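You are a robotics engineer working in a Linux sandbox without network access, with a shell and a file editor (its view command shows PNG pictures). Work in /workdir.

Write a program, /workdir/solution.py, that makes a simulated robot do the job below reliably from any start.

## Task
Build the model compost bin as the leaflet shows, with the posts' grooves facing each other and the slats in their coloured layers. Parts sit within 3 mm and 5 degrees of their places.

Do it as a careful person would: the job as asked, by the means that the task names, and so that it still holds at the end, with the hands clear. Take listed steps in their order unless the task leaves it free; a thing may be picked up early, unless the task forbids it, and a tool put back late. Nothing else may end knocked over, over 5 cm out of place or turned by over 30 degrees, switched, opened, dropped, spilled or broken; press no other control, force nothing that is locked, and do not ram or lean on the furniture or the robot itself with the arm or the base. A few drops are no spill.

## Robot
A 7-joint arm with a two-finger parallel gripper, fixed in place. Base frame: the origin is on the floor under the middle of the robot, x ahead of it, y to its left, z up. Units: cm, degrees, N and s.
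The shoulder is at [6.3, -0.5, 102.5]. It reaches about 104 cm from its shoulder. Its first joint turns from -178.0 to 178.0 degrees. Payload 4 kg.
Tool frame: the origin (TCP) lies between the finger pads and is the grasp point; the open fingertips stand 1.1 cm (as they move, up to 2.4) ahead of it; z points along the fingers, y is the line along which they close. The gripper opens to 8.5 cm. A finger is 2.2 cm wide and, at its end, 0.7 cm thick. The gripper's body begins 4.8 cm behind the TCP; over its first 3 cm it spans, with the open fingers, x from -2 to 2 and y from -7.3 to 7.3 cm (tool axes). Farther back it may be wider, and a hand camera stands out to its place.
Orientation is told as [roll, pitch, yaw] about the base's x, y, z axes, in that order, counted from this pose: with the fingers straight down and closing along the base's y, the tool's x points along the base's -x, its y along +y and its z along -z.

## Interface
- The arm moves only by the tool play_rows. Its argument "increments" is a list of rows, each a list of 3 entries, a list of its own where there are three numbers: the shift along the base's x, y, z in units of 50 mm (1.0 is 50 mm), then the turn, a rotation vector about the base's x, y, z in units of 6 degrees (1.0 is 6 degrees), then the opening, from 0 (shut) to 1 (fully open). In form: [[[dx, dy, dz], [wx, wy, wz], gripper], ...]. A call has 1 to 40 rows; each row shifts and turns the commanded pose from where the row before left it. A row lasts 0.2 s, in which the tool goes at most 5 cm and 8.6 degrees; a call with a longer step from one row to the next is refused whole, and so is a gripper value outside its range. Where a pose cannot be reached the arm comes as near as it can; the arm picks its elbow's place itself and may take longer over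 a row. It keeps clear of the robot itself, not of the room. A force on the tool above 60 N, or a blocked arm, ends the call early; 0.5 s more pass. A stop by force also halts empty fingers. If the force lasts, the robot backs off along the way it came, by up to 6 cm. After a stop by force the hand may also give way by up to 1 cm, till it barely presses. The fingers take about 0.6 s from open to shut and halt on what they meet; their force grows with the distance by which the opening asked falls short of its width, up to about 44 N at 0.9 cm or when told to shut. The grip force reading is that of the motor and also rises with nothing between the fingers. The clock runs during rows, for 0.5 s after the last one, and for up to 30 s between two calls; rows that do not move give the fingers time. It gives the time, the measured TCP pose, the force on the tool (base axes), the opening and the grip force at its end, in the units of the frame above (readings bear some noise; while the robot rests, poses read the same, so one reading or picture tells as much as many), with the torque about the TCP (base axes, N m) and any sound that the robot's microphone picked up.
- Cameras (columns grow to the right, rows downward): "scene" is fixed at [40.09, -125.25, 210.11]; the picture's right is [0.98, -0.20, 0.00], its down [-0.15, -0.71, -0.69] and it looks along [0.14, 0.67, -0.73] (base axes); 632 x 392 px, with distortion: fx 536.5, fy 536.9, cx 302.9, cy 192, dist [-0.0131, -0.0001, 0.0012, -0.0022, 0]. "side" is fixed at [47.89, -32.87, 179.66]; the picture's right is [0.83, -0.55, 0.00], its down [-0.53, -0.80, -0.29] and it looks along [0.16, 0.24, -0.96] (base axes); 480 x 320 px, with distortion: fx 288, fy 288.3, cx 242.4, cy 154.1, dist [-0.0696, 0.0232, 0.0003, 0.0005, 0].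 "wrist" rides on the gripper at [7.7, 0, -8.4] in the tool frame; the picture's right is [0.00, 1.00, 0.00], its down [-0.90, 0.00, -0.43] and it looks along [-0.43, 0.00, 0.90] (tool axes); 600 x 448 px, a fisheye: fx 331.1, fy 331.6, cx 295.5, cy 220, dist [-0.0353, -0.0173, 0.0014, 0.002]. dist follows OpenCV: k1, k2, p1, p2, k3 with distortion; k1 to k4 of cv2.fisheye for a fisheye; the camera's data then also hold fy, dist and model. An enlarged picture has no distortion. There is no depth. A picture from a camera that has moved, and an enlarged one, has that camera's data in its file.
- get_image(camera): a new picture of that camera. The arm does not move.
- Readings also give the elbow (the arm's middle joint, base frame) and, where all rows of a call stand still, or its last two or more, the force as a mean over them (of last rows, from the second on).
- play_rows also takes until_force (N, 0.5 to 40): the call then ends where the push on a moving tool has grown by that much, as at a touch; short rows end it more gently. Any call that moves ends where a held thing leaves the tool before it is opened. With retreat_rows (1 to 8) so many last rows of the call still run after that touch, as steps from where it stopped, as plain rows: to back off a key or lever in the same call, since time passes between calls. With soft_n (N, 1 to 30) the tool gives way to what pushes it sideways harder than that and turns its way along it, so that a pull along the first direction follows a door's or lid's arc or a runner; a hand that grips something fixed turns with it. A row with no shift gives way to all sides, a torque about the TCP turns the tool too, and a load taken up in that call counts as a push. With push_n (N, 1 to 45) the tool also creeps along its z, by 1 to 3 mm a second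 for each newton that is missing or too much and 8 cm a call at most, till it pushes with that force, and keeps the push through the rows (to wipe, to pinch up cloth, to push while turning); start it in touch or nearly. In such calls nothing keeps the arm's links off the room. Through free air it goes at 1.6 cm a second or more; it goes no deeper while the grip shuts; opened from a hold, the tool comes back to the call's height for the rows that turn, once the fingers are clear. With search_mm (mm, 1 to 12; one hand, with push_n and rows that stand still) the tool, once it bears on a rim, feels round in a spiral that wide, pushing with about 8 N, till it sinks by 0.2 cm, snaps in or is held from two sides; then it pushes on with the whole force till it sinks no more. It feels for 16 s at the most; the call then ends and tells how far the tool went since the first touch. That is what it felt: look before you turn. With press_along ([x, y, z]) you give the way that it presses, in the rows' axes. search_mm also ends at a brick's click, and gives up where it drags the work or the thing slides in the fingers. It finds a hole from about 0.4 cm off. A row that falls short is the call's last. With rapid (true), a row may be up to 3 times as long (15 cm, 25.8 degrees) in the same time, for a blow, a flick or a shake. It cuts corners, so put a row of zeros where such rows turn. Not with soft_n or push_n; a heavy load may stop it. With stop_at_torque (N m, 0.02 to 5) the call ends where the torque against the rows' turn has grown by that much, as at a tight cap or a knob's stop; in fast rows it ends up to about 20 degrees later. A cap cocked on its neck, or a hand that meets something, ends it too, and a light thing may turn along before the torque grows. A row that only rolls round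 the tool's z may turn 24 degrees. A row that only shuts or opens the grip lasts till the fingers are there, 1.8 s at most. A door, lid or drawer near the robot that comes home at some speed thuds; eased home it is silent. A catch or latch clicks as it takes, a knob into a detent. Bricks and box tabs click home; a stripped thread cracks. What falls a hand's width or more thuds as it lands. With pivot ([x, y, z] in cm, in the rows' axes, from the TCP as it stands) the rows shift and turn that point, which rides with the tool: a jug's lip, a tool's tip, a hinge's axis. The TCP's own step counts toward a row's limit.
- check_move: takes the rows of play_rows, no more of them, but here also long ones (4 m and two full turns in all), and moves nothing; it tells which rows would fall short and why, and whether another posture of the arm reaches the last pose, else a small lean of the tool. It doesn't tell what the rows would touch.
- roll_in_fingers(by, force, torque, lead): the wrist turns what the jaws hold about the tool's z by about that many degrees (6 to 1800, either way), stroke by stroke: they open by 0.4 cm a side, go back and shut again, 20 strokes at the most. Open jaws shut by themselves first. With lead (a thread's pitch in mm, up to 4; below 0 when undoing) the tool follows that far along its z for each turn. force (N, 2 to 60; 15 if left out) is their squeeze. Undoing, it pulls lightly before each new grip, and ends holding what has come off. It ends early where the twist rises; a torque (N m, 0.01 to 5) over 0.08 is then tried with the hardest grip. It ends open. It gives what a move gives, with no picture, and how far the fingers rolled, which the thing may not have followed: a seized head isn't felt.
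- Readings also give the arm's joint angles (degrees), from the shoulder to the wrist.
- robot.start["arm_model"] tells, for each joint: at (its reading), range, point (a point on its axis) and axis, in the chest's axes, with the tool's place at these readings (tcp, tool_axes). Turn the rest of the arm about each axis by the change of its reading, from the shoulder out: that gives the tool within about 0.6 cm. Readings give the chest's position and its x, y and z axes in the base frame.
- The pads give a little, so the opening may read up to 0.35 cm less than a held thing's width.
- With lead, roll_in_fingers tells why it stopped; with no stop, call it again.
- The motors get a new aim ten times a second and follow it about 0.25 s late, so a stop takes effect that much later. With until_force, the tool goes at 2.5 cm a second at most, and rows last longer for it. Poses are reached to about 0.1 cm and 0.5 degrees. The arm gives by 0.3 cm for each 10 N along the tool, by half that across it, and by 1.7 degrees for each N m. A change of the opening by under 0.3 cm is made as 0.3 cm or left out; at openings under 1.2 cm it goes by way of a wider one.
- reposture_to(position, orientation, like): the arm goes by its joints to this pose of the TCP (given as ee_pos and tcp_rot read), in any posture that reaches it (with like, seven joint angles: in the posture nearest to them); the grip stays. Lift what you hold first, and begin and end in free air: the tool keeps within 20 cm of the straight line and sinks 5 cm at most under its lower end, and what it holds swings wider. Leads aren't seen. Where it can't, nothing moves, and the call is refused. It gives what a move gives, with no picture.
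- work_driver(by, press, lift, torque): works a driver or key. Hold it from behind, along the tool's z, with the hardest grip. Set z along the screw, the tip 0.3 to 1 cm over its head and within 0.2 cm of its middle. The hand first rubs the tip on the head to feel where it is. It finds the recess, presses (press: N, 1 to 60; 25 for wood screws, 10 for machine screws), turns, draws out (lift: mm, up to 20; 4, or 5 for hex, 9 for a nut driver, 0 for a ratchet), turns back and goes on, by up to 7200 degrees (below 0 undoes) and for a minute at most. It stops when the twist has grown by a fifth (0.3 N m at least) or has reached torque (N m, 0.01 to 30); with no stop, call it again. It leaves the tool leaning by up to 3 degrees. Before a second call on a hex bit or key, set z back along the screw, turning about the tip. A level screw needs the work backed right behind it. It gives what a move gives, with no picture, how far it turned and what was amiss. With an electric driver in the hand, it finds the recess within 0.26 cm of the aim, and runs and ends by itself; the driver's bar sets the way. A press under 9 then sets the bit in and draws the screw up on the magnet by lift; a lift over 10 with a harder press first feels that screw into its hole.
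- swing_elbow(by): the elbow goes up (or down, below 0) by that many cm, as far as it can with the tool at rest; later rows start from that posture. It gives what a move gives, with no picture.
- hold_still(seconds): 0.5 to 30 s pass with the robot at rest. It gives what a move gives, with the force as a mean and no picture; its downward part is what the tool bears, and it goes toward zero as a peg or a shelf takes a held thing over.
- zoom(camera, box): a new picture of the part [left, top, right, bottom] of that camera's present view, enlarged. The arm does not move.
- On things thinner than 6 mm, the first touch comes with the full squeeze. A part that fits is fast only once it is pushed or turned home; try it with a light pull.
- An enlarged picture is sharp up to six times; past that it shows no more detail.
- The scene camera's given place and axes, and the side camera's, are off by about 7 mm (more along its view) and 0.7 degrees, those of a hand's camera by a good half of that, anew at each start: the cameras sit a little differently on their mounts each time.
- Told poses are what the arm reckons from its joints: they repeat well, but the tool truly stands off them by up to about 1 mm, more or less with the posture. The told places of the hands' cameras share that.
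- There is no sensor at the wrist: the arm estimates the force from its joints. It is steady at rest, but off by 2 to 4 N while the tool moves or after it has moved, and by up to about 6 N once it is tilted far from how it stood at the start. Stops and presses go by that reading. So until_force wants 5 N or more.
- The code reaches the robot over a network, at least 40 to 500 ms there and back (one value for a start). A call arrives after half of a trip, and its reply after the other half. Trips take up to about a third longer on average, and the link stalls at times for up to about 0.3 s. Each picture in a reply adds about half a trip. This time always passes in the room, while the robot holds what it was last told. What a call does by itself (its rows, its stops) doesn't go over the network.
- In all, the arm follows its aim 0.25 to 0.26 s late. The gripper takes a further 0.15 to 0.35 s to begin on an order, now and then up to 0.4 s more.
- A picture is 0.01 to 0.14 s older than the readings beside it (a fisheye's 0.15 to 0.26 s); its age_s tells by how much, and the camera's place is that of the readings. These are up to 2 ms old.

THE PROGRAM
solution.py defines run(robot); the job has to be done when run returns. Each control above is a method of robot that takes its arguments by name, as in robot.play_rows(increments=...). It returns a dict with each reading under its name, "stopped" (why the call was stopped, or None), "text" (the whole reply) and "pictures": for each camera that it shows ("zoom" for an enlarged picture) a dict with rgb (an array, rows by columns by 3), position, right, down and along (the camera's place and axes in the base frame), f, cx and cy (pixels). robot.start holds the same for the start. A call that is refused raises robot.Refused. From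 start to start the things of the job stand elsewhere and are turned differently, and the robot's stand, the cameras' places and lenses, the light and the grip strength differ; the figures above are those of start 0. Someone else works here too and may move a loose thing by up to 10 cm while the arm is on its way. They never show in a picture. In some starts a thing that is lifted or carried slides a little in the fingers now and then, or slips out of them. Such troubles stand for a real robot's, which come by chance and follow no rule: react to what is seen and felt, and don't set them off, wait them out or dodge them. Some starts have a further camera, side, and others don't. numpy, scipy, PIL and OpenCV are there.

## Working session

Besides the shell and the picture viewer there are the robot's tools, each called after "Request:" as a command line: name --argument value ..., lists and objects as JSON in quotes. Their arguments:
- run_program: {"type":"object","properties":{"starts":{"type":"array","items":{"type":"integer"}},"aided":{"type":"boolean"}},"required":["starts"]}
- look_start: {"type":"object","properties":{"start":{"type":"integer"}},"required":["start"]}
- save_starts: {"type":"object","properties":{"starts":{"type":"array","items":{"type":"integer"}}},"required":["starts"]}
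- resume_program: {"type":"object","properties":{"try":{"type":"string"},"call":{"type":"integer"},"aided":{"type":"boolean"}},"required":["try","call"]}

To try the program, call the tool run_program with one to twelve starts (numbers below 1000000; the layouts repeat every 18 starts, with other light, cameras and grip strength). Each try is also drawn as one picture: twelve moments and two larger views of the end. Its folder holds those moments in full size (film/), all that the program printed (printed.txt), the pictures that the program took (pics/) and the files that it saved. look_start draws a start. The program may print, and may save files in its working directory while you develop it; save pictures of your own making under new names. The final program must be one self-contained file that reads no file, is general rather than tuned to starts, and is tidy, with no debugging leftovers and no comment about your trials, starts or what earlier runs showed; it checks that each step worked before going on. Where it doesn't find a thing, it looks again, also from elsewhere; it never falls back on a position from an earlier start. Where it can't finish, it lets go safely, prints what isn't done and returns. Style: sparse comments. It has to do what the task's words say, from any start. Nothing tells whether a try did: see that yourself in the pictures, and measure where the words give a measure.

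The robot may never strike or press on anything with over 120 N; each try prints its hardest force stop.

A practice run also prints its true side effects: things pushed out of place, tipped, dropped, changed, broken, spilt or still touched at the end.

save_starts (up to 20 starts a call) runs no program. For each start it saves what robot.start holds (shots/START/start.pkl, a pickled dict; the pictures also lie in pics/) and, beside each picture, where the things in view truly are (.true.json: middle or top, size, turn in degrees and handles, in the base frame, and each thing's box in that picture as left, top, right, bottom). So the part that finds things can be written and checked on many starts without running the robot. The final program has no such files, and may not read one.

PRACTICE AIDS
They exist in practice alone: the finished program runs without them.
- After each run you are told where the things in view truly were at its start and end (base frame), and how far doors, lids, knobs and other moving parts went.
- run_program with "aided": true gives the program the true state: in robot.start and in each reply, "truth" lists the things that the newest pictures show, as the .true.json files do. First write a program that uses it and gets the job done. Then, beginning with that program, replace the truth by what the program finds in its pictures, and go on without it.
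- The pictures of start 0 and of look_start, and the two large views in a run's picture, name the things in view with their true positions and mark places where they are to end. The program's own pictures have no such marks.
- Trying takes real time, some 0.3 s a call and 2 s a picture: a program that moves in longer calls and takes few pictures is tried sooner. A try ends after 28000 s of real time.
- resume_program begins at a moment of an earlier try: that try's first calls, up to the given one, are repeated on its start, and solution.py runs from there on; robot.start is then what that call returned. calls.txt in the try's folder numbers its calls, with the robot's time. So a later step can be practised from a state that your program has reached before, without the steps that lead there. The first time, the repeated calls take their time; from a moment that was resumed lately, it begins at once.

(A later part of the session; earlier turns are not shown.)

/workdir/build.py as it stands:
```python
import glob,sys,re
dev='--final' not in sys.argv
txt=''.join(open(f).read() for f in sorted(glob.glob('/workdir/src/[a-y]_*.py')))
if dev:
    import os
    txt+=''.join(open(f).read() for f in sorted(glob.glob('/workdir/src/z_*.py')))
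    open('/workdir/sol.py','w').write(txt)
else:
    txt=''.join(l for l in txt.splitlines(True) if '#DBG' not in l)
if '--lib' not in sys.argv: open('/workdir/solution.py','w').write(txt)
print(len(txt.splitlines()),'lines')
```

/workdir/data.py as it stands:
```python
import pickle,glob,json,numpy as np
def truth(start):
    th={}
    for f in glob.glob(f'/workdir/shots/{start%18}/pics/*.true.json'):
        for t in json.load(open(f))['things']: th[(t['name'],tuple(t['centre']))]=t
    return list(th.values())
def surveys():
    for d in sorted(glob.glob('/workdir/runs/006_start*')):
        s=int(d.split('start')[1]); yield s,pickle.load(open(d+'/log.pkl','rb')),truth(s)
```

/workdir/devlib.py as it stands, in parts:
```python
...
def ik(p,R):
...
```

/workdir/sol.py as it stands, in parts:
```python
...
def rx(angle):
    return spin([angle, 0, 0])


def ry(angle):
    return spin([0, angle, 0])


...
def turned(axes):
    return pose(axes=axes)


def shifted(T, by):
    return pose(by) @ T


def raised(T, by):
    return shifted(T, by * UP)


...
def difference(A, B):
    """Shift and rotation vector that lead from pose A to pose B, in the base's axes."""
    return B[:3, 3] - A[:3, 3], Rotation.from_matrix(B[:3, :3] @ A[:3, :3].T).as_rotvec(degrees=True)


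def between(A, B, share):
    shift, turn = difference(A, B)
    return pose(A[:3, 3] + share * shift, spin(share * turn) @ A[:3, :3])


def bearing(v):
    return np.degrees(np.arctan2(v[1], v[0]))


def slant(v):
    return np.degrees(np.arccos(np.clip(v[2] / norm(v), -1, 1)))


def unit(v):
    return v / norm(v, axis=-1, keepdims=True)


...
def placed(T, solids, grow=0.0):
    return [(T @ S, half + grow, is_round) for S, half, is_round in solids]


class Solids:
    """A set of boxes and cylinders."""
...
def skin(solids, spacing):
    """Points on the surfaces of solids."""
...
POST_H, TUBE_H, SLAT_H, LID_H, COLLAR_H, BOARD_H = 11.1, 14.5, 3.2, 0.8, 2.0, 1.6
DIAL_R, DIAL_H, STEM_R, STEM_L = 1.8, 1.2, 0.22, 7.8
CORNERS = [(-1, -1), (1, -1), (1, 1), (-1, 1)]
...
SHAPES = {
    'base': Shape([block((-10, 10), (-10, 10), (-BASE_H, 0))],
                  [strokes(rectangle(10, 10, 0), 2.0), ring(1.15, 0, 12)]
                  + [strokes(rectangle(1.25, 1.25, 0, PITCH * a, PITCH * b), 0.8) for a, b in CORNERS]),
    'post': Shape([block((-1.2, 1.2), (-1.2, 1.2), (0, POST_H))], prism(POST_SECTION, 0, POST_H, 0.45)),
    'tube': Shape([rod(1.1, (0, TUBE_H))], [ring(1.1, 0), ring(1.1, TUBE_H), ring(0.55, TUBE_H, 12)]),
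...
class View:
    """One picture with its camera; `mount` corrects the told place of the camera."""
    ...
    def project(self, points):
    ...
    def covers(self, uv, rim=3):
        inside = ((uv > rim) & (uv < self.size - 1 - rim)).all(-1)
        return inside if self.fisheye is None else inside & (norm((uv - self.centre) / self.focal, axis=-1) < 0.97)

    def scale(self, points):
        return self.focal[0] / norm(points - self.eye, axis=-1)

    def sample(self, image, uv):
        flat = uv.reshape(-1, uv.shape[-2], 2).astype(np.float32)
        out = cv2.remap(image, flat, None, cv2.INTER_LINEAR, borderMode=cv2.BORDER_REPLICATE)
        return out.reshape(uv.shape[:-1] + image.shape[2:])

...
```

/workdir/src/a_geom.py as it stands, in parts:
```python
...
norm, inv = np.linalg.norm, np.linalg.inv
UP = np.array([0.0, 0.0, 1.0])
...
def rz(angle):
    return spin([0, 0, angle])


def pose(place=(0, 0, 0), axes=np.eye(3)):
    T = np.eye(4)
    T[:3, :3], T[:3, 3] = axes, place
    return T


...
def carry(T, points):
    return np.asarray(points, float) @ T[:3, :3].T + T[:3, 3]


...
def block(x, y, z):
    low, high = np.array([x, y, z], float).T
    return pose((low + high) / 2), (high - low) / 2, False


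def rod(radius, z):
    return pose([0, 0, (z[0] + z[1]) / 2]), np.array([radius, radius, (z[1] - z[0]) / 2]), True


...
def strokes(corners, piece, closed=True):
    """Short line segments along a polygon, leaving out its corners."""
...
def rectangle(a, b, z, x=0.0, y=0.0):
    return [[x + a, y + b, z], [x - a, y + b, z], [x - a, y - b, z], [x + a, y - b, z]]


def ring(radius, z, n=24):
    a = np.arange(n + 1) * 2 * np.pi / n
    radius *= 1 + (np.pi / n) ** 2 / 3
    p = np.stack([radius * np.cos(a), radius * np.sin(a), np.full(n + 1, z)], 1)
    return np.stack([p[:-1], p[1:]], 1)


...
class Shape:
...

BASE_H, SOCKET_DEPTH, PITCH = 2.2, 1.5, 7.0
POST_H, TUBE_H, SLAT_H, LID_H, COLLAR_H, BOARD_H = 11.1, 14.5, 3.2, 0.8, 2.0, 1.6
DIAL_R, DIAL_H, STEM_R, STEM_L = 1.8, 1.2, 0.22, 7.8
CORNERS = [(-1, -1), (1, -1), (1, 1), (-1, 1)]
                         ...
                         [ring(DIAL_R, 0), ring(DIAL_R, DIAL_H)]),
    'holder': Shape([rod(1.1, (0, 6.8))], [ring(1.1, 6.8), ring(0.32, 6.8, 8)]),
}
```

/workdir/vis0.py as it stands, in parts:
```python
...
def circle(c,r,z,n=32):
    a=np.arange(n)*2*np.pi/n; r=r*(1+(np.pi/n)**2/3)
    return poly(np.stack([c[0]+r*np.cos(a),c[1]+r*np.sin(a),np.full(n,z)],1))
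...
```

View /workdir/view/a.png

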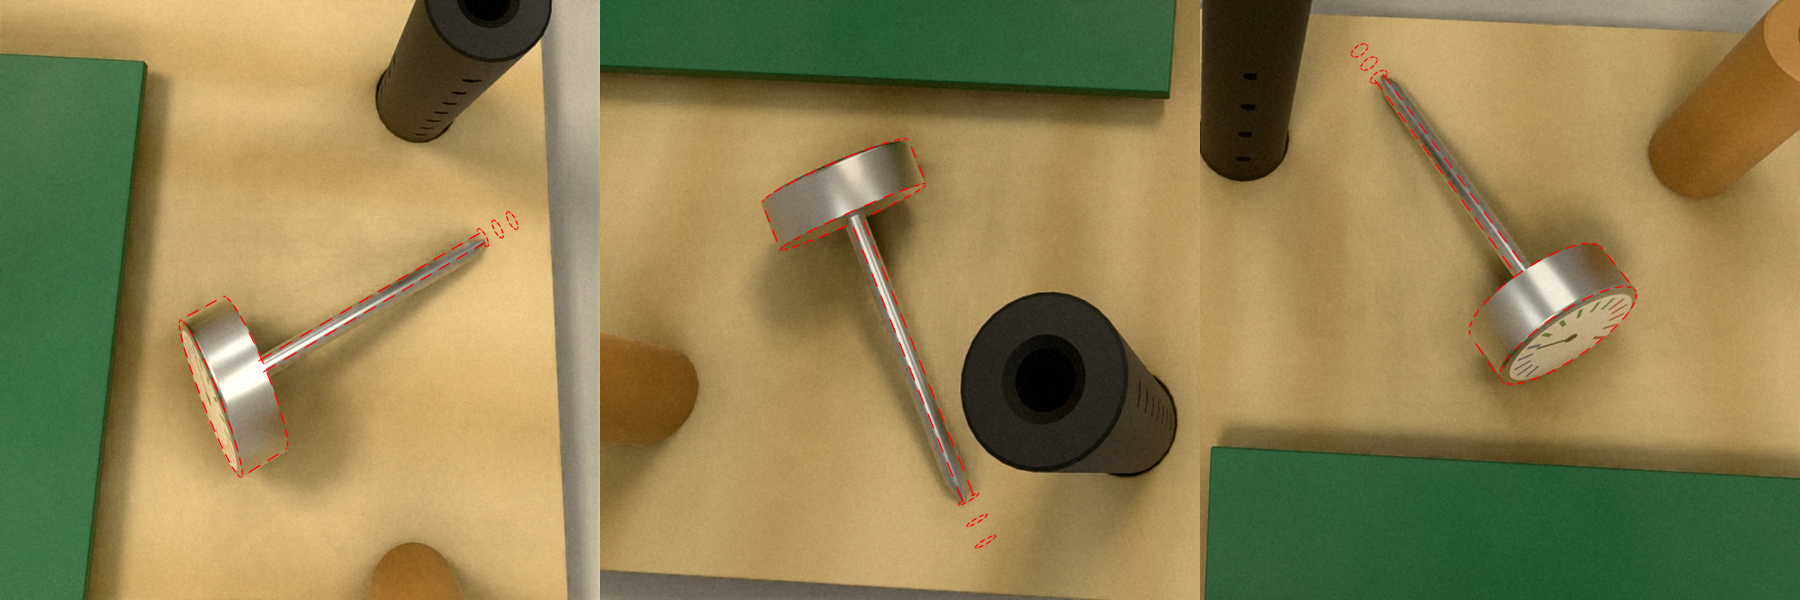

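```bash
cd /workdir
python - <<'EOF'
s=open('src/a_geom.py').read()
s=s.replace("11.1, 14.5, 3.2, 0.8, 2.0, 1.6","11.1, 14.5, 3.2, 0.8, 2.0, 1.4").replace("1.8, 1.2, 0.22, 7.8","1.8, 1.2, 0.22, 7.0")
s=s.replace("    'holder': Shape([rod(1.1, (0, 6.8))], [ring(1.1, 6.8), ring(0.32, 6.8, 8)]),\n",
"""    'holder': Shape([rod(1.1, (0, 7.0))], [ring(1.1, 0.02), ring(1.1, 7.0), ring(0.32, 7.0, 8)]),
    'rack': Shape([block((-14.8, 14.8), (-15.2, 15.2), (-BOARD_H, 0))], [strokes(rectangle(14.8, 15.2, 0), 2.0)]),
    'tray': Shape([block((-14.7, 14.7), (-15.0, 15.0), (-BOARD_H, 0))], [strokes(rectangle(14.7, 15.0, 0), 2.0)]),
""")
s=s.replace("BASE_H, SOCKET_DEPTH, PITCH = 2.2, 1.5, 7.0","TABLE = 74.0\nBASE_H, SOCKET_DEPTH, SLOT_DEPTH, PITCH = 2.2, 1.5, 1.0, 7.0")
open('src/a_geom.py','w').write(s)
EOF
cat > src/c_detect.py <<'EOF'


# ---------------------------------------------------------------- finding things by colour

CELL = 0.2
GROUND = np.stack(np.meshgrid(np.arange(24, 96, CELL), np.arange(-80, 56, CELL), [0.0], indexing='ij'), -1)[:, :, 0]


def band(x, low, high, soft):
    return np.clip((x - low) / soft + 0.5, 0, 1) * np.clip((high - x) / soft + 0.5, 0, 1)


def tints(view):
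    """How well each pixel matches each material, relative to the white of the table."""
    if 'tints' not in view.cache:
        uv = view.project(GROUND[60:300:4, 50:620:4] + TABLE * UP)
        table = view.sample(view.image, uv)[view.covers(uv)]
        level = table.min(1)
        white = np.median(table[(level >= np.percentile(level, 70)) & (level <= np.percentile(level, 92))], 0)
        r, g, b = cv2.split((cv2.GaussianBlur(view.image, (0, 0), 0.7) + 2) / (white + 2))
        red, blue = np.log(r / g), np.log(b / g)
        neutral = band(red, -0.1, 0.1, 0.06) * band(blue, -0.14, 0.18, 0.08)
        busy = np.hypot(cv2.Sobel(g, -1, 1, 0), cv2.Sobel(g, -1, 0, 1))
        view.cache['tints'] = {
            'base': neutral * band(g, 0.26, 0.62, 0.08),
            'tube': band(red, -0.25, 0.27, 0.1) * band(blue, -0.5, 0.4, 0.1) * band(g, -1, 0.29, 0.06),
            'wood': band(red, 0.05, 0.21, 0.05) * band(blue, -0.55, -0.16, 0.08) * band(g, 0.5, 2, 0.1),
            'post': band(red, 0.21, 0.55, 0.05) * band(blue, -1.2, -0.25, 0.1) * band(g, 0.2, 2, 0.1),
            'lid': band(red, -3, -0.3, 0.1) * band(blue, -0.62, 0.1, 0.1),
            'brown': band(red, 0.24, 0.75, 0.08) * band(g, -1, 0.38, 0.08),
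            'green': band(red, -0.8, -0.12, 0.1) * band(blue, -4, -0.55, 0.1),
            'yellow': band(red, 0.04, 0.34, 0.08) * band(blue, -4, -0.7, 0.15) * band(g, 0.36, 2, 0.08),
            'steel': cv2.erode(neutral * band(g, 0.3, 2, 0.1), np.ones((3, 3))) * np.clip(busy / 0.3 - 0.3, 0, 1),
        }
    return view.cache['tints']


def plan_view(views, tint, heights):
    """Map of a material over the table, averaged over the pictures and the heights."""
    total = weight = 1e-4
    for v, z in itertools.product(views, heights):
        points = GROUND + z * UP
        uv = v.project(points)
        w = (v.covers(uv) & (uv[..., 1] < v.centre[1] + 0.14 * v.focal[1])) * (v.scale(points) / 6) ** 3
        total, weight = total + w * v.sample(tints(v)[tint], uv), weight + w
    return (total / (weight + 0.02)).astype(np.float32)


def peaks(plan, half, yaws, count, least=0.2, rim=1.0):
    """Places and turns at which a rectangle of the given half size stands out in a map."""
    n = int((np.hypot(*half) + rim) / CELL) + 2
    offsets = np.stack(np.meshgrid(*[np.arange(-n, n + 1) * CELL] * 2, indexing='ij'), -1)
    scores = []
    for yaw in yaws:
        out = (np.abs(offsets @ rz(yaw)[:2, :2]) - half).max(-1)
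        inside, around = band(out, -99, 0, CELL), band(out, 0, rim, CELL)
        scores.append(cv2.filter2D(plan, -1, inside / inside.sum() - 0.8 * around / around.sum()))
    score, best = np.max(scores, 0), np.argmax(scores, 0)
    found = []
    while len(found) < count and score.max() > least:
        at = np.unravel_index(score.argmax(), score.shape)
        T = pose(GROUND[at], rz(yaws[best[at]]))
        found.append((T, float(score[at])))
        score[(np.abs(carry(inv(T), GROUND)[..., :2]) < 2 * np.array(half) + 0.6).all(-1)] = -1
    return found
EOF
python build.py --lib && cat > t_det.py <<'EOF'
from sol import *
import data,time,pickle
np.set_printoptions(precision=2,suppress=True,linewidth=150)
cal=pickle.load(open('cal.pkl','rb'))
ims=[]
for s,L,tr in data.surveys():
    V=[View(e[1],cal[s][0]) for e in L[:3]]
    t=time.time()
    out={}
    out['base']=peaks(plan_view(V,'base',[76.2]),(10,10),range(0,90,4),3)
    out['wood']=peaks(plan_view(V,'wood',[75.4])+sum(plan_view(V,k,[76]) for k in('lid','post','brown','green','yellow')),(14.8,15.1),range(-15,16,3),3)
    out['lid']=peaks(plan_view(V,'lid',[76.2]),(8.7,8.7),range(0,90,4),2)
    for k in ('brown','green','yellow'): out[k]=peaks(plan_view(V,k,[77]),(6.35,0.4),range(0,180,4),5,0.1)
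    out['post']=peaks(plan_view(V,'post',[77,79,81,83,85]),(1.1,1.1),[0],7,0.1)
    out['tube']=peaks(plan_view(V,'tube',[77,80,83,86,88.5]),(0.9,0.9),[0],3,0.1)
    out['steel']=peaks(plan_view(V,'steel',[76.5]),(1.6,1.6),[0],5,0.02)
    print(s,round(time.time()-t,1),{k:[round(f[1],2) for f in v] for k,v in out.items()})
    P=GROUND+75.6*UP; best=np.full(P.shape[:2],1e9); im=np.zeros(P.shape,np.uint8)
    for v in V:
        uv=v.project(P); d=np.where(v.covers(uv),norm(P-v.eye,axis=-1),1e9); m=d<best; best=np.minimum(best,d); im[m]=v.sample(v.rgb,uv)[m]
    for k,v in out.items():
        for i,(T,sc) in enumerate(v):
            c=(T[:2,3]-GROUND[0,0,:2])/CELL
            col={'steel':(255,0,255),'post':(0,0,255),'tube':(0,255,255)}.get(k,(255,0,0))
            cv2.circle(im,(int(c[1]),int(c[0])),3,col,-1)
            if k in('steel',): cv2.putText(im,str(i),(int(c[1])+4,int(c[0])),0,0.5,col,1)
    ims.append(im[:,:,::-1])
cv2.imwrite('view/a.png',np.vstack([np.hstack(ims[i:i+3]) for i in range(0,12,3)]))
EOF
python t_det.py
```

```text
470 lines
19 7.7 {'base': [0.78, 0.26], 'wood': [0.88, 0.77], 'lid': [0.85, 0.21], 'brown': [0.8, 0.78, 0.63, 0.56, 0.25], 'green': [0.79, 0.78, 0.73, 0.71, 0.26], 'yellow': [0.78, 0.76, 0.76, 0.73, 0.19], 'post': [0.62, 0.59, 0.59, 0.53, 0.5, 0.47, 0.34], 'tube': [0.59, 0.59, 0.57], 'steel': [0.49, 0.38, 0.37, 0.36, 0.34]}
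20 6.8 {'base': [0.79, 0.39, 0.33], 'wood': [0.89, 0.75], 'lid': [0.86, 0.21], 'brown': [0.79, 0.76, 0.6, 0.54, 0.27], 'green': [0.77, 0.76, 0.68, 0.67, 0.28], 'yellow': [0.79, 0.77, 0.73, 0.69, 0.19], 'post': [0.52, 0.49, 0.48, 0.47, 0.42, 0.39, 0.34], 'tube': [0.6, 0.57, 0.55], 'steel': [0.56, 0.4, 0.4, 0.38, 0.35]}
21 6.7 {'base': [0.81, 0.32, 0.25], 'wood': [0.88, 0.83], 'lid': [0.83, 0.28], 'brown': [0.8, 0.8, 0.65, 0.58, 0.26], 'green': [0.8, 0.78, 0.75, 0.71, 0.18], 'yellow': [0.78, 0.77, 0.72, 0.61, 0.18], 'post': [0.58, 0.56, 0.54, 0.54, 0.52, 0.47, 0.43], 'tube': [0.6, 0.53, 0.51], 'steel': [0.42, 0.38, 0.36, 0.35, 0.35]}
22 6.8 {'base': [0.83, 0.24], 'wood': [0.88, 0.75], 'lid': [0.85], 'brown': [0.76, 0.72, 0.69, 0.55, 0.41], 'green': [0.72, 0.71, 0.71, 0.71, 0.18], 'yellow': [0.79, 0.76, 0.71, 0.67, 0.21], 'post': [0.55, 0.53, 0.5, 0.47, 0.45, 0.44, 0.41], 'tube': [0.54, 0.53, 0.52], 'steel': [0.49, 0.48, 0.44, 0.44, 0.43]}
23 6.9 {'base': [0.77, 0.2], 'wood': [0.88, 0.75, 0.2], 'lid': [0.86], 'brown': [0.79, 0.75, 0.73, 0.66, 0.48], 'green': [0.75, 0.75, 0.74, 0.74, 0.25], 'yellow': [0.79, 0.77, 0.76, 0.72, 0.18], 'post': [0.53, 0.47, 0.45, 0.44, 0.41, 0.41, 0.41], 'tube': [0.63, 0.57, 0.54], 'steel': [0.57, 0.52, 0.47, 0.4, 0.4]}
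24 6.8 {'base': [0.74, 0.21], 'wood': [0.88, 0.82], 'lid': [0.87], 'brown': [0.8, 0.78, 0.74, 0.68, 0.38], 'green': [0.75, 0.75, 0.75, 0.72, 0.23], 'yellow': [0.79, 0.77, 0.77, 0.68, 0.19], 'post': [0.53, 0.51, 0.48, 0.47, 0.47, 0.45, 0.35], 'tube': [0.59, 0.57, 0.53], 'steel': [0.47, 0.42, 0.37, 0.36, 0.36]}
25 7.7 {'base': [0.72, 0.42], 'wood': [0.87, 0.75], 'lid': [0.86], 'brown': [0.8, 0.78, 0.74, 0.71, 0.34], 'green': [0.79, 0.77, 0.75, 0.73, 0.18], 'yellow': [0.81, 0.79, 0.76, 0.66, 0.27], 'post': [0.51, 0.51, 0.42, 0.41, 0.4, 0.39, 0.34], 'tube': [0.61, 0.54, 0.41], 'steel': [0.5, 0.48, 0.43, 0.41, 0.4]}
26 6.8 {'base': [0.73, 0.29, 0.21], 'wood': [0.87, 0.82], 'lid': [0.86], 'brown': [0.78, 0.72, 0.72, 0.58, 0.44], 'green': [0.76, 0.74, 0.73, 0.72, 0.27], 'yellow': [0.79, 0.79, 0.75, 0.75, 0.18], 'post': [0.52, 0.48, 0.48, 0.48, 0.46, 0.46, 0.4], 'tube': [0.59, 0.55, 0.53], 'steel': [0.53, 0.49, 0.47, 0.4, 0.4]}
27 6.7 {'base': [0.76, 0.41, 0.35], 'wood': [0.88, 0.71], 'lid': [0.84], 'brown': [0.81, 0.77, 0.75, 0.65, 0.39], 'green': [0.77, 0.76, 0.75, 0.75, 0.19], 'yellow': [0.81, 0.78, 0.78, 0.73, 0.21], 'post': [0.52, 0.48, 0.45, 0.45, 0.44, 0.37, 0.36], 'tube': [0.64, 0.61, 0.58], 'steel': [0.46, 0.44, 0.42, 0.42, 0.42]}
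31 7.0 {'base': [0.77, 0.3, 0.24], 'wood': [0.89, 0.82], 'lid': [0.86], 'brown': [0.79, 0.72, 0.67, 0.57, 0.39], 'green': [0.71, 0.71, 0.68, 0.68, 0.16], 'yellow': [0.78, 0.76, 0.69, 0.65, 0.18], 'post': [0.52, 0.51, 0.49, 0.47, 0.45, 0.39, 0.39], 'tube': [0.61, 0.57, 0.53], 'steel': [0.52, 0.49, 0.43, 0.41, 0.38]}
33 11.1 {'base': [0.8, 0.23], 'wood': [0.9, 0.74], 'lid': [0.84], 'brown': [0.81, 0.76, 0.73, 0.67, 0.42], 'green': [0.75, 0.75, 0.73, 0.71, 0.25], 'yellow': [0.8, 0.77, 0.7, 0.63, 0.21], 'post': [0.53, 0.51, 0.5, 0.5, 0.48, 0.47, 0.4], 'tube': [0.6, 0.56, 0.53], 'steel': [0.58, 0.47, 0.46, 0.44, 0.38]}
35 10.4 {'base': [0.71, 0.42, 0.24], 'wood': [0.87, 0.78], 'lid': [0.82, 0.25], 'brown': [0.79, 0.74, 0.69, 0.68, 0.25], 'green': [0.8, 0.78, 0.78, 0.77, 0.24], 'yellow': [0.8, 0.79, 0.7, 0.65, 0.2], 'post': [0.52, 0.5, 0.46, 0.46, 0.43, 0.23, 0.23], 'tube': [0.58, 0.55, 0.52], 'steel': [0.5, 0.43, 0.42, 0.42, 0.42]}
```

View /workdir/view/a.png

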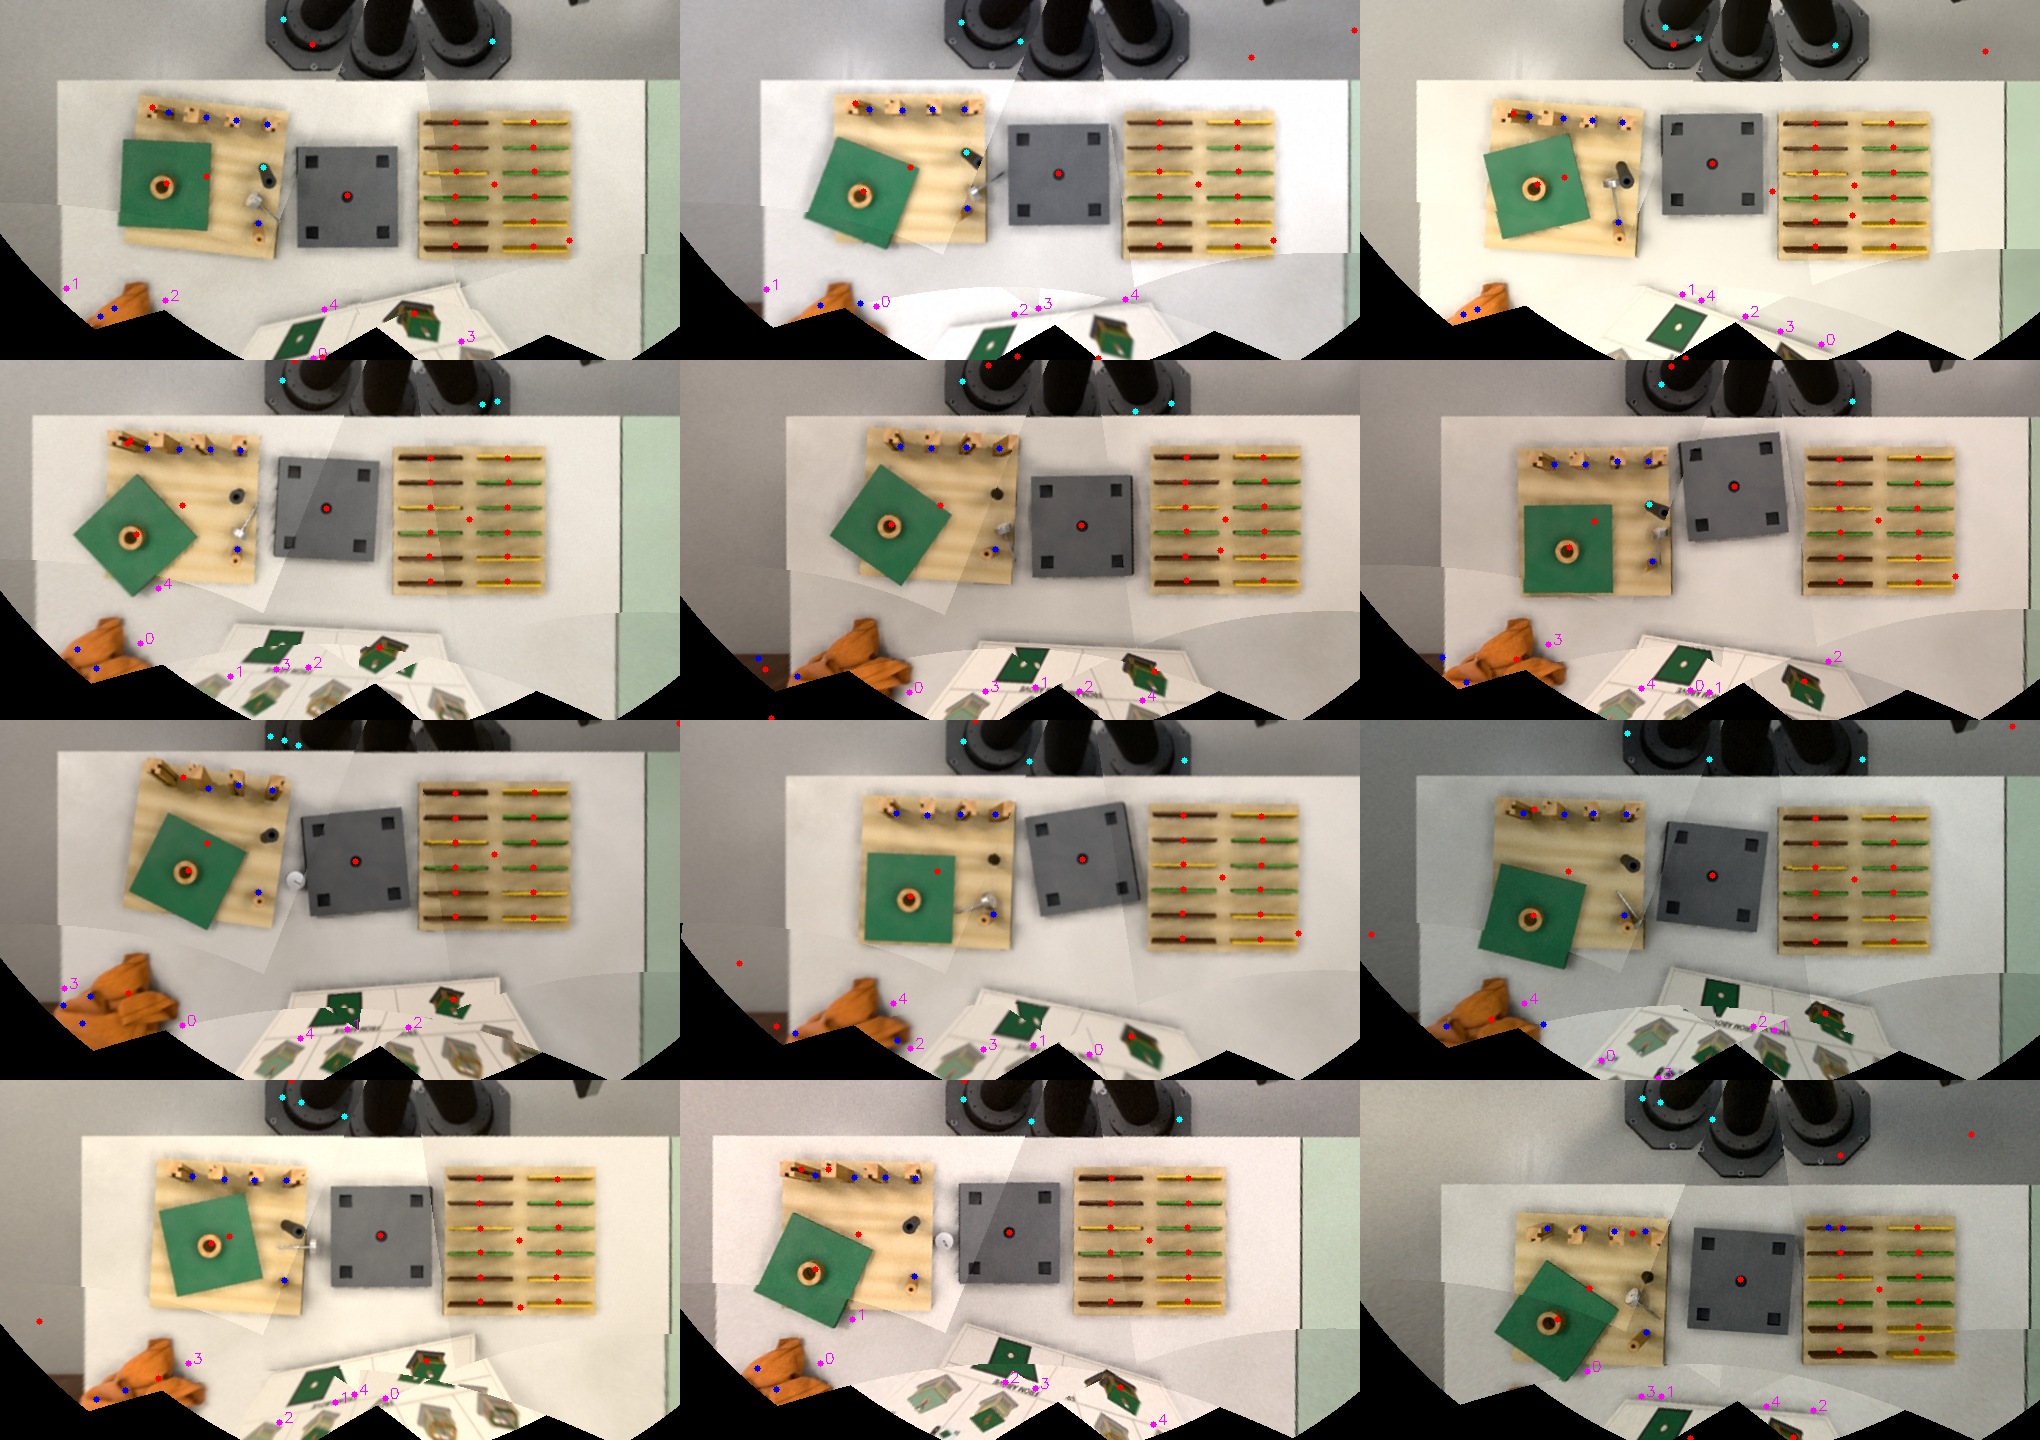

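```bash
cd /workdir && python - <<'EOF'
import pickle,numpy as np
for s in range(0,18,3):
    d=pickle.load(open(f'shots/{s}/start.pkl','rb'))
    print(s,d['ee_pos'],d['tcp_rot'],d['chest position'],np.round(d['chest axes'][0],4),d['joint angles'],list(d['pictures']))
print(list(d)); print(d['arm_model'])
EOF
cat runs/006_start19/calls.txt | head -12
```

```text
0 [42.41, 28.52, 99.88] [0.0, 0.0, 0.1] [-0.01, 0.01, 102.48] [1.e+00 4.e-04 0.e+00] [29.7, 23.9, -12.2, 85.6, 5.2, 71.0, 137.5] ['scene', 'wrist', 'side']
3 [54.18, 4.11, 99.67] [0.0, 0.0, 0.1] [0.03, 0.0, 102.48] [1.e+00 4.e-04 0.e+00] [-25.6, 35.7, -53.5, 80.6, 28.7, 77.8, 151.5] ['scene', 'wrist', 'side']
6 [32.42, -27.32, 98.55] [0.0, 0.0, 0.0] [0.0, -0.0, 102.48] [1.e+00 4.e-04 0.e+00] [-45.5, 13.4, 0.9, 102.8, -0.2, 63.7, -133.6] ['scene', 'wrist', 'side']
9 [44.82, 10.36, 104.3] [0.1, -0.1, 0.0] [0.0, -0.0, 102.48] [1.e+00 4.e-04 0.e+00] [-33.9, 42.5, -92.6, 90.1, 42.6, 91.5, 121.9] ['scene', 'wrist', 'side']
12 [48.89, 7.12, 101.67] [0.1, -0.1, 0.0] [0.01, -0.01, 102.47] [1.e+00 4.e-04 0.e+00] [-24.4, 26.7, -51.1, 88.1, 21.2, 75.3, 150.9] ['scene', 'wrist', 'side']
15 [45.97, -0.74, 107.36] [0.0, 0.0, 0.0] [0.01, -0.01, 102.48] [1. 0. 0.] [127.0, -45.6, 76.9, 88.9, 45.0, 100.1, 134.6] ['scene', 'wrist', 'side']
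['stopped', 'text', 'time_s', 'ee_pos', 'tcp_rot', 'force', 'wrist_torque', 'grip_width', 'finger_force', 'joint angles', 'elbow', 'chest position', 'chest axes', 'pictures', 'arm_model']
{'at': [126.97, -45.65, 76.86, 88.9, 45.03, 100.14, 134.55], 'range': [[-175.0, 175.0], [-126.0, 126.0], [-175.0, 175.0], [2.0, 145.0], [-175.0, 175.0], [-117.0, 117.0], [-175.0, 175.0]], 'point': [[6.0, 0.0, -12.84], [6.43, 0.32, 0.0], [15.99, -11.31, 14.71], [24.66, -23.07, 29.86], [38.67, -8.19, 33.97], [45.98, -0.75, 35.84], [45.97, -0.74, 19.09]], 'axis': [[0.0, 0.0, 1.0], [-0.7989, -0.6014, 0.0], [-0.4301, 0.5713, -0.6991], [-0.5911, 0.4071, 0.6963], [-0.6906, -0.7015, -0.176], [-0.7126, 0.7015, -0.0002], [-0.0001, 0.0001, 1.0]], 'slides': [False, False, False, False, False, False, False], 'tcp': [45.97, -0.74, 4.89], 'tool_axes': [[-1.0, 0.0, -0.0001], [0.0, 1.0, -0.0001], [0.0001, -0.0001, -1.0]]}
1 6.8 s reposture_to
2 8.0 s play_rows
3 8.0 s get_image
4 10.4 s reposture_to
5 11.5 s play_rows
6 11.6 s get_image
7 13.8 s reposture_to
8 14.9 s play_rows
9 15.0 s get_image
10 18.6 s reposture_to
11 19.8 s play_rows
12 19.8 s get_image
```

```bash
cd /workdir && cat > src/d_arm.py <<'EOF'


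# ---------------------------------------------------------------- the arm

SHOULDER = np.array([6.0, 0.0, 102.48])
UPPER_ARM, FOREARM, HAND_LENGTH, FULL_OPENING = 42.07, 31.44, 30.95, 8.5
FINGERS_DOWN = np.diag([-1.0, 1.0, -1.0])


class Trouble(Exception):
    """A step did not go as planned."""


def attitude(heading, lean=0.0):
    """Tool axes with the camera's side towards `heading` and the fingers leaning that way."""
    return rz(heading + 180) @ FINGERS_DOWN @ ry(lean)


def joints_for(T):
    """Joint angles with the elbow straight above the arm, or None if the pose is out of range."""
    w = T[:3, 3] - HAND_LENGTH * T[:3, 2] - SHOULDER
    d, out = norm(w), np.hypot(w[0], w[1])
    if not (36 < d < 73 and out > 14):
        return None
    j1 = bearing(w)
    j4 = np.degrees(np.arccos((d * d - UPPER_ARM ** 2 - FOREARM ** 2) / (2 * UPPER_ARM * FOREARM)))
    j2 = slant(w) - np.degrees(np.arccos((d * d + UPPER_ARM ** 2 - FOREARM ** 2) / (2 * UPPER_ARM * d)))
    M = (rz(j1) @ ry(j2 + j4)).T @ T[:3, :3] * [-1, -1, 1]
    s = 1 if M[0, 2] >= 0 else -1
    j5, j6, j7 = -bearing(s * M[:, 2]), s * slant(M[:, 2]), -bearing(s * M[2] * [-1, 1, 0])
    return np.array([j1, j2, 0, j4, j5, j6, j7]) if 15 < j6 < 113 and abs(j7) < 168 else None


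def tool_for(q):
    fore = rz(q[0]) @ ry(q[1] + q[3])
    R = fore @ rz(-q[4]) @ ry(q[5]) @ rz(180 - q[6])
    return pose(SHOULDER + UPPER_ARM * (rz(q[0]) @ ry(q[1]))[:, 2] + FOREARM * fore[:, 2] + HAND_LENGTH * R[:, 2], R)


def strain(T):
    """Cost of a pose near the ends of the arm's range."""
    q = joints_for(T)
    if q is None:
        return np.inf
    return float(sum(max(0, x) ** 2 for x in ((32 - q[3]) / 14, (abs(q[6]) - 140) / 25, (q[5] - 100) / 10, (35 - q[5]) / 15)))


def fingertip(width):
    return np.sqrt(5.715 ** 2 - (width / 2 - 0.55) ** 2) - 3.29


def link(a, b, radius, half_x):
    a, b = np.array([0, *a]), np.array([0, *b])
    return pose((a + b) / 2, rx(bearing((b - a)[1:]))), np.array([half_x, norm(b - a) / 2 + 0.6 * radius, radius]), False


def hand_solids(width):
    y, z, k = width / 2, fingertip(width), width / FULL_OPENING
    finger = [block((-1.1, 1.1), (y, y + 0.75), (z - 1.3, z)), block((-1.1, 1.1), (y, y + 1.4), (z - 4.0, z - 1.3)),
              link((y + 0.8, z - 4.7), (y + 2.5, z - 5.1), 0.75, 1.4),
              link((y + 2.5, z - 5.1), (5.6 + 1.0 * k, -6.5 - 2.0 * k), 0.75, 1.35),
              link((1.3, -8.4), (y + 0.7, z - 5.3), 0.6, 1.95), link((3.0, -9.0), (5.6 + 1.0 * k, -6.5 - 2.0 * k), 0.75, 1.35)]
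    body = [block((-2, 2), (-2.3, 2.3), (-7.8, -4.8)), block((-3.1, 3.1), (-4.2, 4.2), (-10.2, -7.8)),
            block((-5.35, -3), (-1.65, 1.65), (-12.1, -8.4)), rod(3.75, (-14.2, -10.2)), rod(4.7, (-31, -14.2)),
            block((3.3, 7.7), (-4.5, 4.5), (-16.3, -14.2))]
    return finger + placed(turned(rz(180)), finger) + body


CAMERA_BOX = (pose([8.2, 0, -9.95], ry(-25.5)), np.array([1.3, 1.6, 1.3]), False)
HAND_SKINS = {}


def hand_skin(width):
    key = round(width, 1)
    if key not in HAND_SKINS:
        solids = hand_solids(key) + [CAMERA_BOX]
        HAND_SKINS[key] = np.concatenate([skin([s], 0.7 if s[0][2, 3] > -7.5 else 1.5) for s in solids])
    return HAND_SKINS[key]


class Arm:
    """Moves the tool; every move is counted from the measured pose."""

    def __init__(self, robot):
        self.robot = robot
        self.opening = FULL_OPENING
        self.read(robot.start)

    def read(self, reply):
        R = Rotation.from_euler('xyz', reply['tcp_rot'], degrees=True).as_matrix()
        self.tool = pose(reply['ee_pos'], R @ FINGERS_DOWN)
        self.width, self.force = reply['grip_width'], np.array(reply['force'])
        self.joints, self.stopped = np.array(reply['joint angles']), reply['stopped']
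        self.reply = reply  #DBG

    def play(self, rows, **options):
        grip = self.opening / FULL_OPENING
        rows = [[(s / 5).tolist(), (t / 6).tolist(), grip] for s, t in rows]
        for k in range(0, len(rows), 40):
            self.read(self.robot.play_rows(increments=rows[k:k + 40], **options))
            if self.stopped:
                log('   stopped:', self.stopped)  #DBG
                break
        return not self.stopped

    def follow(self, path, pace=4.0, **options):
        rows = []
        for A, B in zip([self.tool] + path, path):
            shift, turn = difference(A, B)
            n = int(max(norm(shift) / pace, norm(turn) / (1.8 * pace))) + 1
            rows += [(shift / n, turn / n)] * n
        return self.play(rows + [(np.zeros(3), np.zeros(3))] * 2, **options)

    def move(self, *path, pace=4.0):
        if not self.follow(list(path), pace):
            raise Trouble('the arm was stopped: %s' % self.stopped)

    def set_opening(self, opening):
        self.opening = float(np.clip(opening, 0, FULL_OPENING))
        self.play([(np.zeros(3), np.zeros(3))] * 3)

    def reposture(self, T):
        angles = Rotation.from_matrix(T[:3, :3] @ FINGERS_DOWN).as_euler('xyz', degrees=True)
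        self.read(self.robot.reposture_to(position=T[:3, 3].tolist(), orientation=angles.tolist(), like=joints_for(T).tolist()))
EOF
cat > src/e_plan.py <<'EOF'


# ---------------------------------------------------------------- grasps and paths

class Part:
    def __init__(self, kind, T, colour=None):
        self.kind, self.shape, self.T, self.colour = kind, SHAPES[kind], T, colour
        self.name = '%s %s' % (colour, kind) if colour else kind

    def solids(self, grow=0.0):
        return placed(self.T, self.shape.solids, grow)

    @property
    def middle(self):
        return carry(self.T, self.shape.middle)

    @property
    def upright(self):
        return slant(self.T[:3, 2]) < 8


class Grasp:
    """A tool pose in the frame of a part."""

    def __init__(self, contact, axes, width, cost):
        self.G = pose(contact - axes[:, 2] * (fingertip(width) - 1.0), axes)
        self.width, self.cost = width, cost


def grasps_of(kind):
    all_round, quarters, leans = range(0, 360, 15), range(0, 360, 90), range(-60, 61, 5)
    table = {
        'post': [(2.4, quarters, leans, [([0, 0, POST_H - 1.5], 0)])],
        'tube': [(2.2, all_round, leans[::2], [([0, 0, TUBE_H - 1.5], 0)])],
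        'slat': [(0.6, (0, 180), leans, [([x, 0, SLAT_H - down], (x / 2.5) ** 2 + 0.8 - down)
                                         for x in np.arange(-3, 3.1, 0.5) for down in (0.2, 0.5, 0.8)])],
        'lid': [(4.4, all_round, leans[8:-8], [([0, 0, LID_H + up], up - 1.3) for up in (1.35, 1.55, 1.75)])],
        'thermometer': [(2 * DIAL_R, all_round, range(0, 121, 8), [([0, 0, DIAL_H / 2], 0)]),
                        (2 * STEM_R, all_round, range(88, 181, 8), [([0, 0, z], 1.5) for z in (-2.2, -3.5, -5.0)])],
    }
    return [Grasp(np.array(contact, float), attitude(heading, lean), width, cost)
            for width, headings, leans, contacts in table[kind]
            for heading in headings for lean in leans for contact, cost in contacts]


GRASPS = {kind: grasps_of(kind) for kind in ('post', 'tube', 'slat', 'lid', 'thermometer')}
SYMMETRY = {'post': 1, 'tube': 24, 'slat': 2, 'lid': 4, 'thermometer': 24}
PLAY, BACK_OFF = 1.4, 5.0


def awkward(T):
    """Cost of a leaning tool; the camera sees worse from below."""
    lean = 180 - slant(T[:3, 2])
    return (lean / 35) ** 2 * (1 if T[2, 0] > -0.02 else 2.5) + (T[2, 1] / 0.15) ** 2 if lean < 75 else np.inf


def backed(T, by):
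    return shifted(T, -by * T[:3, 2])


def cramped(world, poses, width):
    gap = min(world.gap(carry(T, hand_skin(width)), 0.6) for T in poses)
    return np.inf if gap < 0.12 else 3 * ((0.6 - gap) / 0.45) ** 2


def best_transfer(T, lift, grasps, goals, drop, pick_world, place_world, bound=np.inf):
    """Cheapest grasp and goal to bring a part from T to a goal. With T None it is already held."""
    options = []
    for g in grasps:
        cost = g.cost
        if T is not None:
            at = T @ g.G
            cost += awkward(at)
            cost += strain(at) + 0.5 * strain(raised(at, lift)) if cost < bound else 0
        for goal in goals if cost < bound else ():
            to = goal @ g.G
            total = cost + awkward(to)
            if total < bound:
                options.append((total + strain(to) + 0.5 * strain(raised(to, drop + 1.5)), g, goal))
    best, picks = None, {}
    for cost, g, goal in sorted(options, key=lambda o: o[0]):
        if cost >= bound:
            break
        if g not in picks:
            picks[g] = 0 if T is None else cramped(
                pick_world, [backed(T @ g.G, d) for d in (0, 1, 2.5, BACK_OFF)] + [raised(T @ g.G, lift)], g.width + PLAY)
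        cost += picks[g]
        if cost < bound:
            cost += cramped(place_world, [raised(goal @ g.G, h) for h in np.linspace(0, drop + 1, 5)], g.width + 0.8)
        if cost < bound:
            bound, best = cost, (cost, g, goal)
    return best


def lifted(T, height):
    """The pose at a greater height, drawn towards the robot if it would be out of reach."""
    T = raised(T, max(0.0, height - T[2, 3]))
    inward = unit((SHOULDER - T[:3, 3]) * [1, 1, 0])
    return next((S for d in range(0, 16) for S in [shifted(T, d * inward)] if joints_for(S) is not None), None)


def line(A, B, step=1.5):
    shift, turn = difference(A, B)
    return [between(A, B, s) for s in np.linspace(0, 1, int(max(norm(shift) / step, norm(turn) / (3 * step))) + 2)[1:]]


def route(start, goal, body, world, ceiling):
    """Poses that lead the body (points in the tool's frame) from start to goal, over everything on long ways."""
    def clear(path, margin):
        return all(world.gap(carry(T, body), 2.0) >= margin for T in path)

    ends = min(1.5, 0.8 * min(world.gap(carry(T, body)) for T in (start, goal)))
    shift, turn = difference(start, goal)
    if norm(shift[:2]) < 9 and norm(turn) < 35:
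        for path in ([goal], [raised(start, max(0, shift[2])), raised(goal, max(0, -shift[2])), goal]):
            poses = [T for A, B in zip([start] + path, path) for T in line(A, B)]
            if clear(poses, ends) and all(joints_for(T) is not None for T in poses[-1:] + path):
                return path
    for extra in (0, 3, 6, 10):
        a, b = (lifted(T, ceiling + extra + T[2, 3] - carry(T, body)[:, 2].min()) for T in (start, goal))
        if a is None or b is None:
            continue
        qa, qb = joints_for(a), joints_for(b)
        n = int(max(norm(a[:3, 3] - b[:3, 3]) / 3.3, np.abs(qb - qa).max() / 5.5, norm(difference(a, b)[1]) / 6)) + 1
        swing = [tool_for(q) for q in np.linspace(qa, qb, n + 1)]
        if clear(swing, 1.5) and clear(line(start, a) + line(b, goal), ends):
            return swing + [goal]
    return None
EOF
python build.py --lib && cat > t_plan.py <<'EOF'
from sol import *
import data,time
np.set_printoptions(precision=2,suppress=True,linewidth=150)
q=np.array([20,30,0,60,25,70,100.]); print(joints_for(tool_for(q)), len(hand_skin(2)))
T=pose([42.41,28.52,99.88],attitude(170,5)); print(joints_for(T)); import devlib; print(np.array(devlib.ik(T[:3,3],T[:3,:3])))
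for s in range(18):
    tr=data.truth(s)
    b=[t for t in tr if 'base' in t['name']][0]; B=pose(np.array(b['centre'])+[0,0,1.1],rz(b['yaw']))
    sl=[Part('slat',pose(np.array(t['centre'])-[0,0,1.6],rz(t['yaw'])),t['name'].split()[0]) for t in tr if 'slat' in t['name']]
    floor=[block((20,120),(-80,60),(70,75.4))]+Part('base',B).solids()
    fixed=[Part('post',B@pose([7*a,7*c,-1.5])) for a,c in CORNERS]+[Part('tube',B@pose([0,0,-1.5]))]
    out=[]; t0=time.time()
    for layer,col in enumerate(('brown','green','yellow')):
        sides=[B@turned(rz(90*k))@pose([0,7,3.2*layer]) for k in range(4)]
        sides.sort(key=lambda T:-norm(T[:2,3]))
        for S in sides:
            best=None
            for p in [p for p in sl if p.colour==col]:
                W=Solids(floor+[x for o in fixed+sl for x in o.solids(0.25 if o is not p and o.kind!='slat' else 0)])
                r=best_transfer(p.T,3.8,GRASPS['slat'],[S,S@turned(rz(180))],9.6-3.2*layer,W,W,best[0] if best else 60)
                if r: best=r+(p,)
            if not best: out.append('X'); continue
            c,g,goal,p=best; sl.remove(p); p.T=goal; fixed.append(p)
            at=goal@g.G; lean=(180-slant(at[:3,2]))*np.sign(at[2,0]+1e-6); off=(carry(at,[0,0,1.4])-goal[:3,3])@unit(at[:3,0]*[1,1,0])
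            out.append('%.0f/%.1f(%.0f)'%(lean,off,c))
    print(s,' '.join(out),round(time.time()-t0,1))
EOF
python t_plan.py
```

```text
722 lines
[ 20.  30.   0.  60.  25.  70. 100.] 1887
[ 35.68  25.62   0.    82.36  -3.69  75.55 135.35]
[ 35.68  25.62   0.    82.36  -3.69  75.55 135.35]
0 15/-1.0(1) 15/-1.0(1) 15/-1.0(2) 25/-0.0(7) 10/-2.0(1) 10/-2.0(1) 10/-2.0(1) 10/-2.0(1) 0/0.0(0) 0/0.0(0) 10/-0.0(1) 40/-0.5(5) 27.9
1 15/-1.0(1) 15/-1.0(1) 15/-1.0(2) 15/-1.0(1) 10/-2.0(1) 10/-2.0(1) 10/-2.0(1) 10/-2.0(1) 0/0.0(0) 0/0.0(0) 0/0.0(0) 10/-0.0(1) 30.2
2 15/-1.0(1) 5/-2.5(2) 5/-2.5(2) 15/-1.0(1) 10/-2.0(1) 10/-2.0(1) 10/-2.0(1) 10/-2.0(1) 0/0.0(0) 0/0.0(0) 0/0.0(0) 15/-0.5(1) 28.5
3 15/-1.0(1) 5/-2.5(2) 5/-2.5(2) 15/-1.0(1) 10/-2.0(1) 10/-2.0(1) 10/-2.0(1) 10/-2.0(1) 0/0.0(0) 0/0.0(0) 0/0.0(0) 10/-0.0(1) 29.5
4 15/-1.0(1) 5/-2.5(2) -15/1.0(2) 15/-1.0(1) 10/-2.0(1) 10/-2.0(1) 5/-2.5(1) 10/-2.0(1) 0/0.0(0) 0/0.0(0) 0/0.0(0) 0/0.0(0) 30.0
5 15/-1.0(1) 5/-2.5(2) 5/-2.5(2) 15/-1.0(1) 10/-2.0(1) 10/-2.0(1) 10/-2.0(1) 10/-2.0(1) 0/0.0(0) 0/0.0(0) 0/0.0(0) 5/-0.5(1) 27.0
6 15/-1.0(1) -15/1.0(2) -15/1.0(2) 15/-1.0(1) 10/-2.0(1) 5/-2.5(1) -5/2.5(1) 10/-2.0(1) 0/0.0(0) 0/0.0(0) 0/0.0(0) 0/0.0(0) 32.8
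7 15/-1.0(1) 5/-2.5(2) -15/1.0(2) 15/-1.0(1) 10/-2.0(1) 10/-2.0(1) 5/-2.5(1) 10/-2.0(1) 0/0.0(0) 0/0.0(0) 0/0.0(0) 0/0.0(0) 28.9
8 15/-1.0(1) -15/1.0(2) -15/1.0(2) 15/-1.0(1) 10/-2.0(1) 5/-2.5(1) 5/-2.5(1) 10/-2.0(1) 0/0.0(0) 0/0.0(0) 0/0.0(0) 5/-0.0(0) 29.9
9 15/-1.0(1) 5/-2.5(2) 5/-2.5(2) 15/-1.0(1) 10/-2.0(1) 10/-2.0(1) 10/-2.0(1) 10/-2.0(1) 0/0.0(0) 0/0.0(0) 0/0.0(0) 0/0.0(0) 29.5
10 15/-1.0(1) 15/-1.0(2) 5/-2.5(2) 15/-1.0(1) 10/-2.0(1) 10/-2.0(1) 10/-2.0(1) 10/-2.0(1) 0/0.0(0) 0/0.0(0) 0/0.0(0) 0/0.0(0) 29.7
11 15/-1.0(1) 15/-1.0(2) 5/-2.5(2) 15/-1.0(1) 10/-2.0(1) 10/-2.0(1) 10/-2.0(1) 10/-2.0(1) 0/0.0(0) 0/0.0(0) 0/0.0(0) 15/-0.0(1) 28.4
12 15/-1.0(1) 15/-1.0(1) 15/-1.0(2) 15/-1.0(1) 10/-2.0(1) 10/-2.0(1) 10/-2.0(1) 10/-2.0(1) 0/0.0(0) 0/0.0(0) 0/0.0(0) 5/-0.0(0) 28.3
13 15/-1.0(1) 5/-2.5(2) 5/-2.5(2) 15/-1.0(1) 10/-2.0(1) 10/-2.0(1) 10/-2.0(1) 10/-2.0(1) 0/0.0(0) 0/0.0(0) 0/0.0(0) 0/0.0(0) 28.0
14 15/-1.0(1) 15/-1.0(1) 15/-1.0(1) X 10/-2.0(1) 10/-2.0(1) 10/-2.0(1) 10/-2.0(1) 5/-0.0(0) 0/0.0(0) 0/0.0(0) 25/-0.5(4) 24.0
15 15/-1.0(1) 5/-2.5(2) 5/-2.5(2) 15/-1.0(1) 10/-2.0(1) 10/-2.0(1) 10/-2.0(1) 10/-2.0(1) 0/0.0(0) 0/0.0(0) 0/0.0(0) 0/0.0(0) 30.1
16 15/-1.0(1) 15/-1.0(2) 5/-2.5(2) 15/-1.0(1) 10/-2.0(1) 10/-2.0(1) 10/-2.0(1) 10/-2.0(1) 0/0.0(0) 0/0.0(0) 0/0.0(0) 5/-0.0(0) 30.7
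17 15/-1.0(1) 15/-1.0(2) 15/-1.0(2) 25/-0.0(7) 10/-2.0(1) 10/-2.0(1) 10/-2.0(1) 10/-2.0(1) 0/0.0(0) 0/0.0(0) 15/-0.5(1) 45/-1.0(7) 24.0
```

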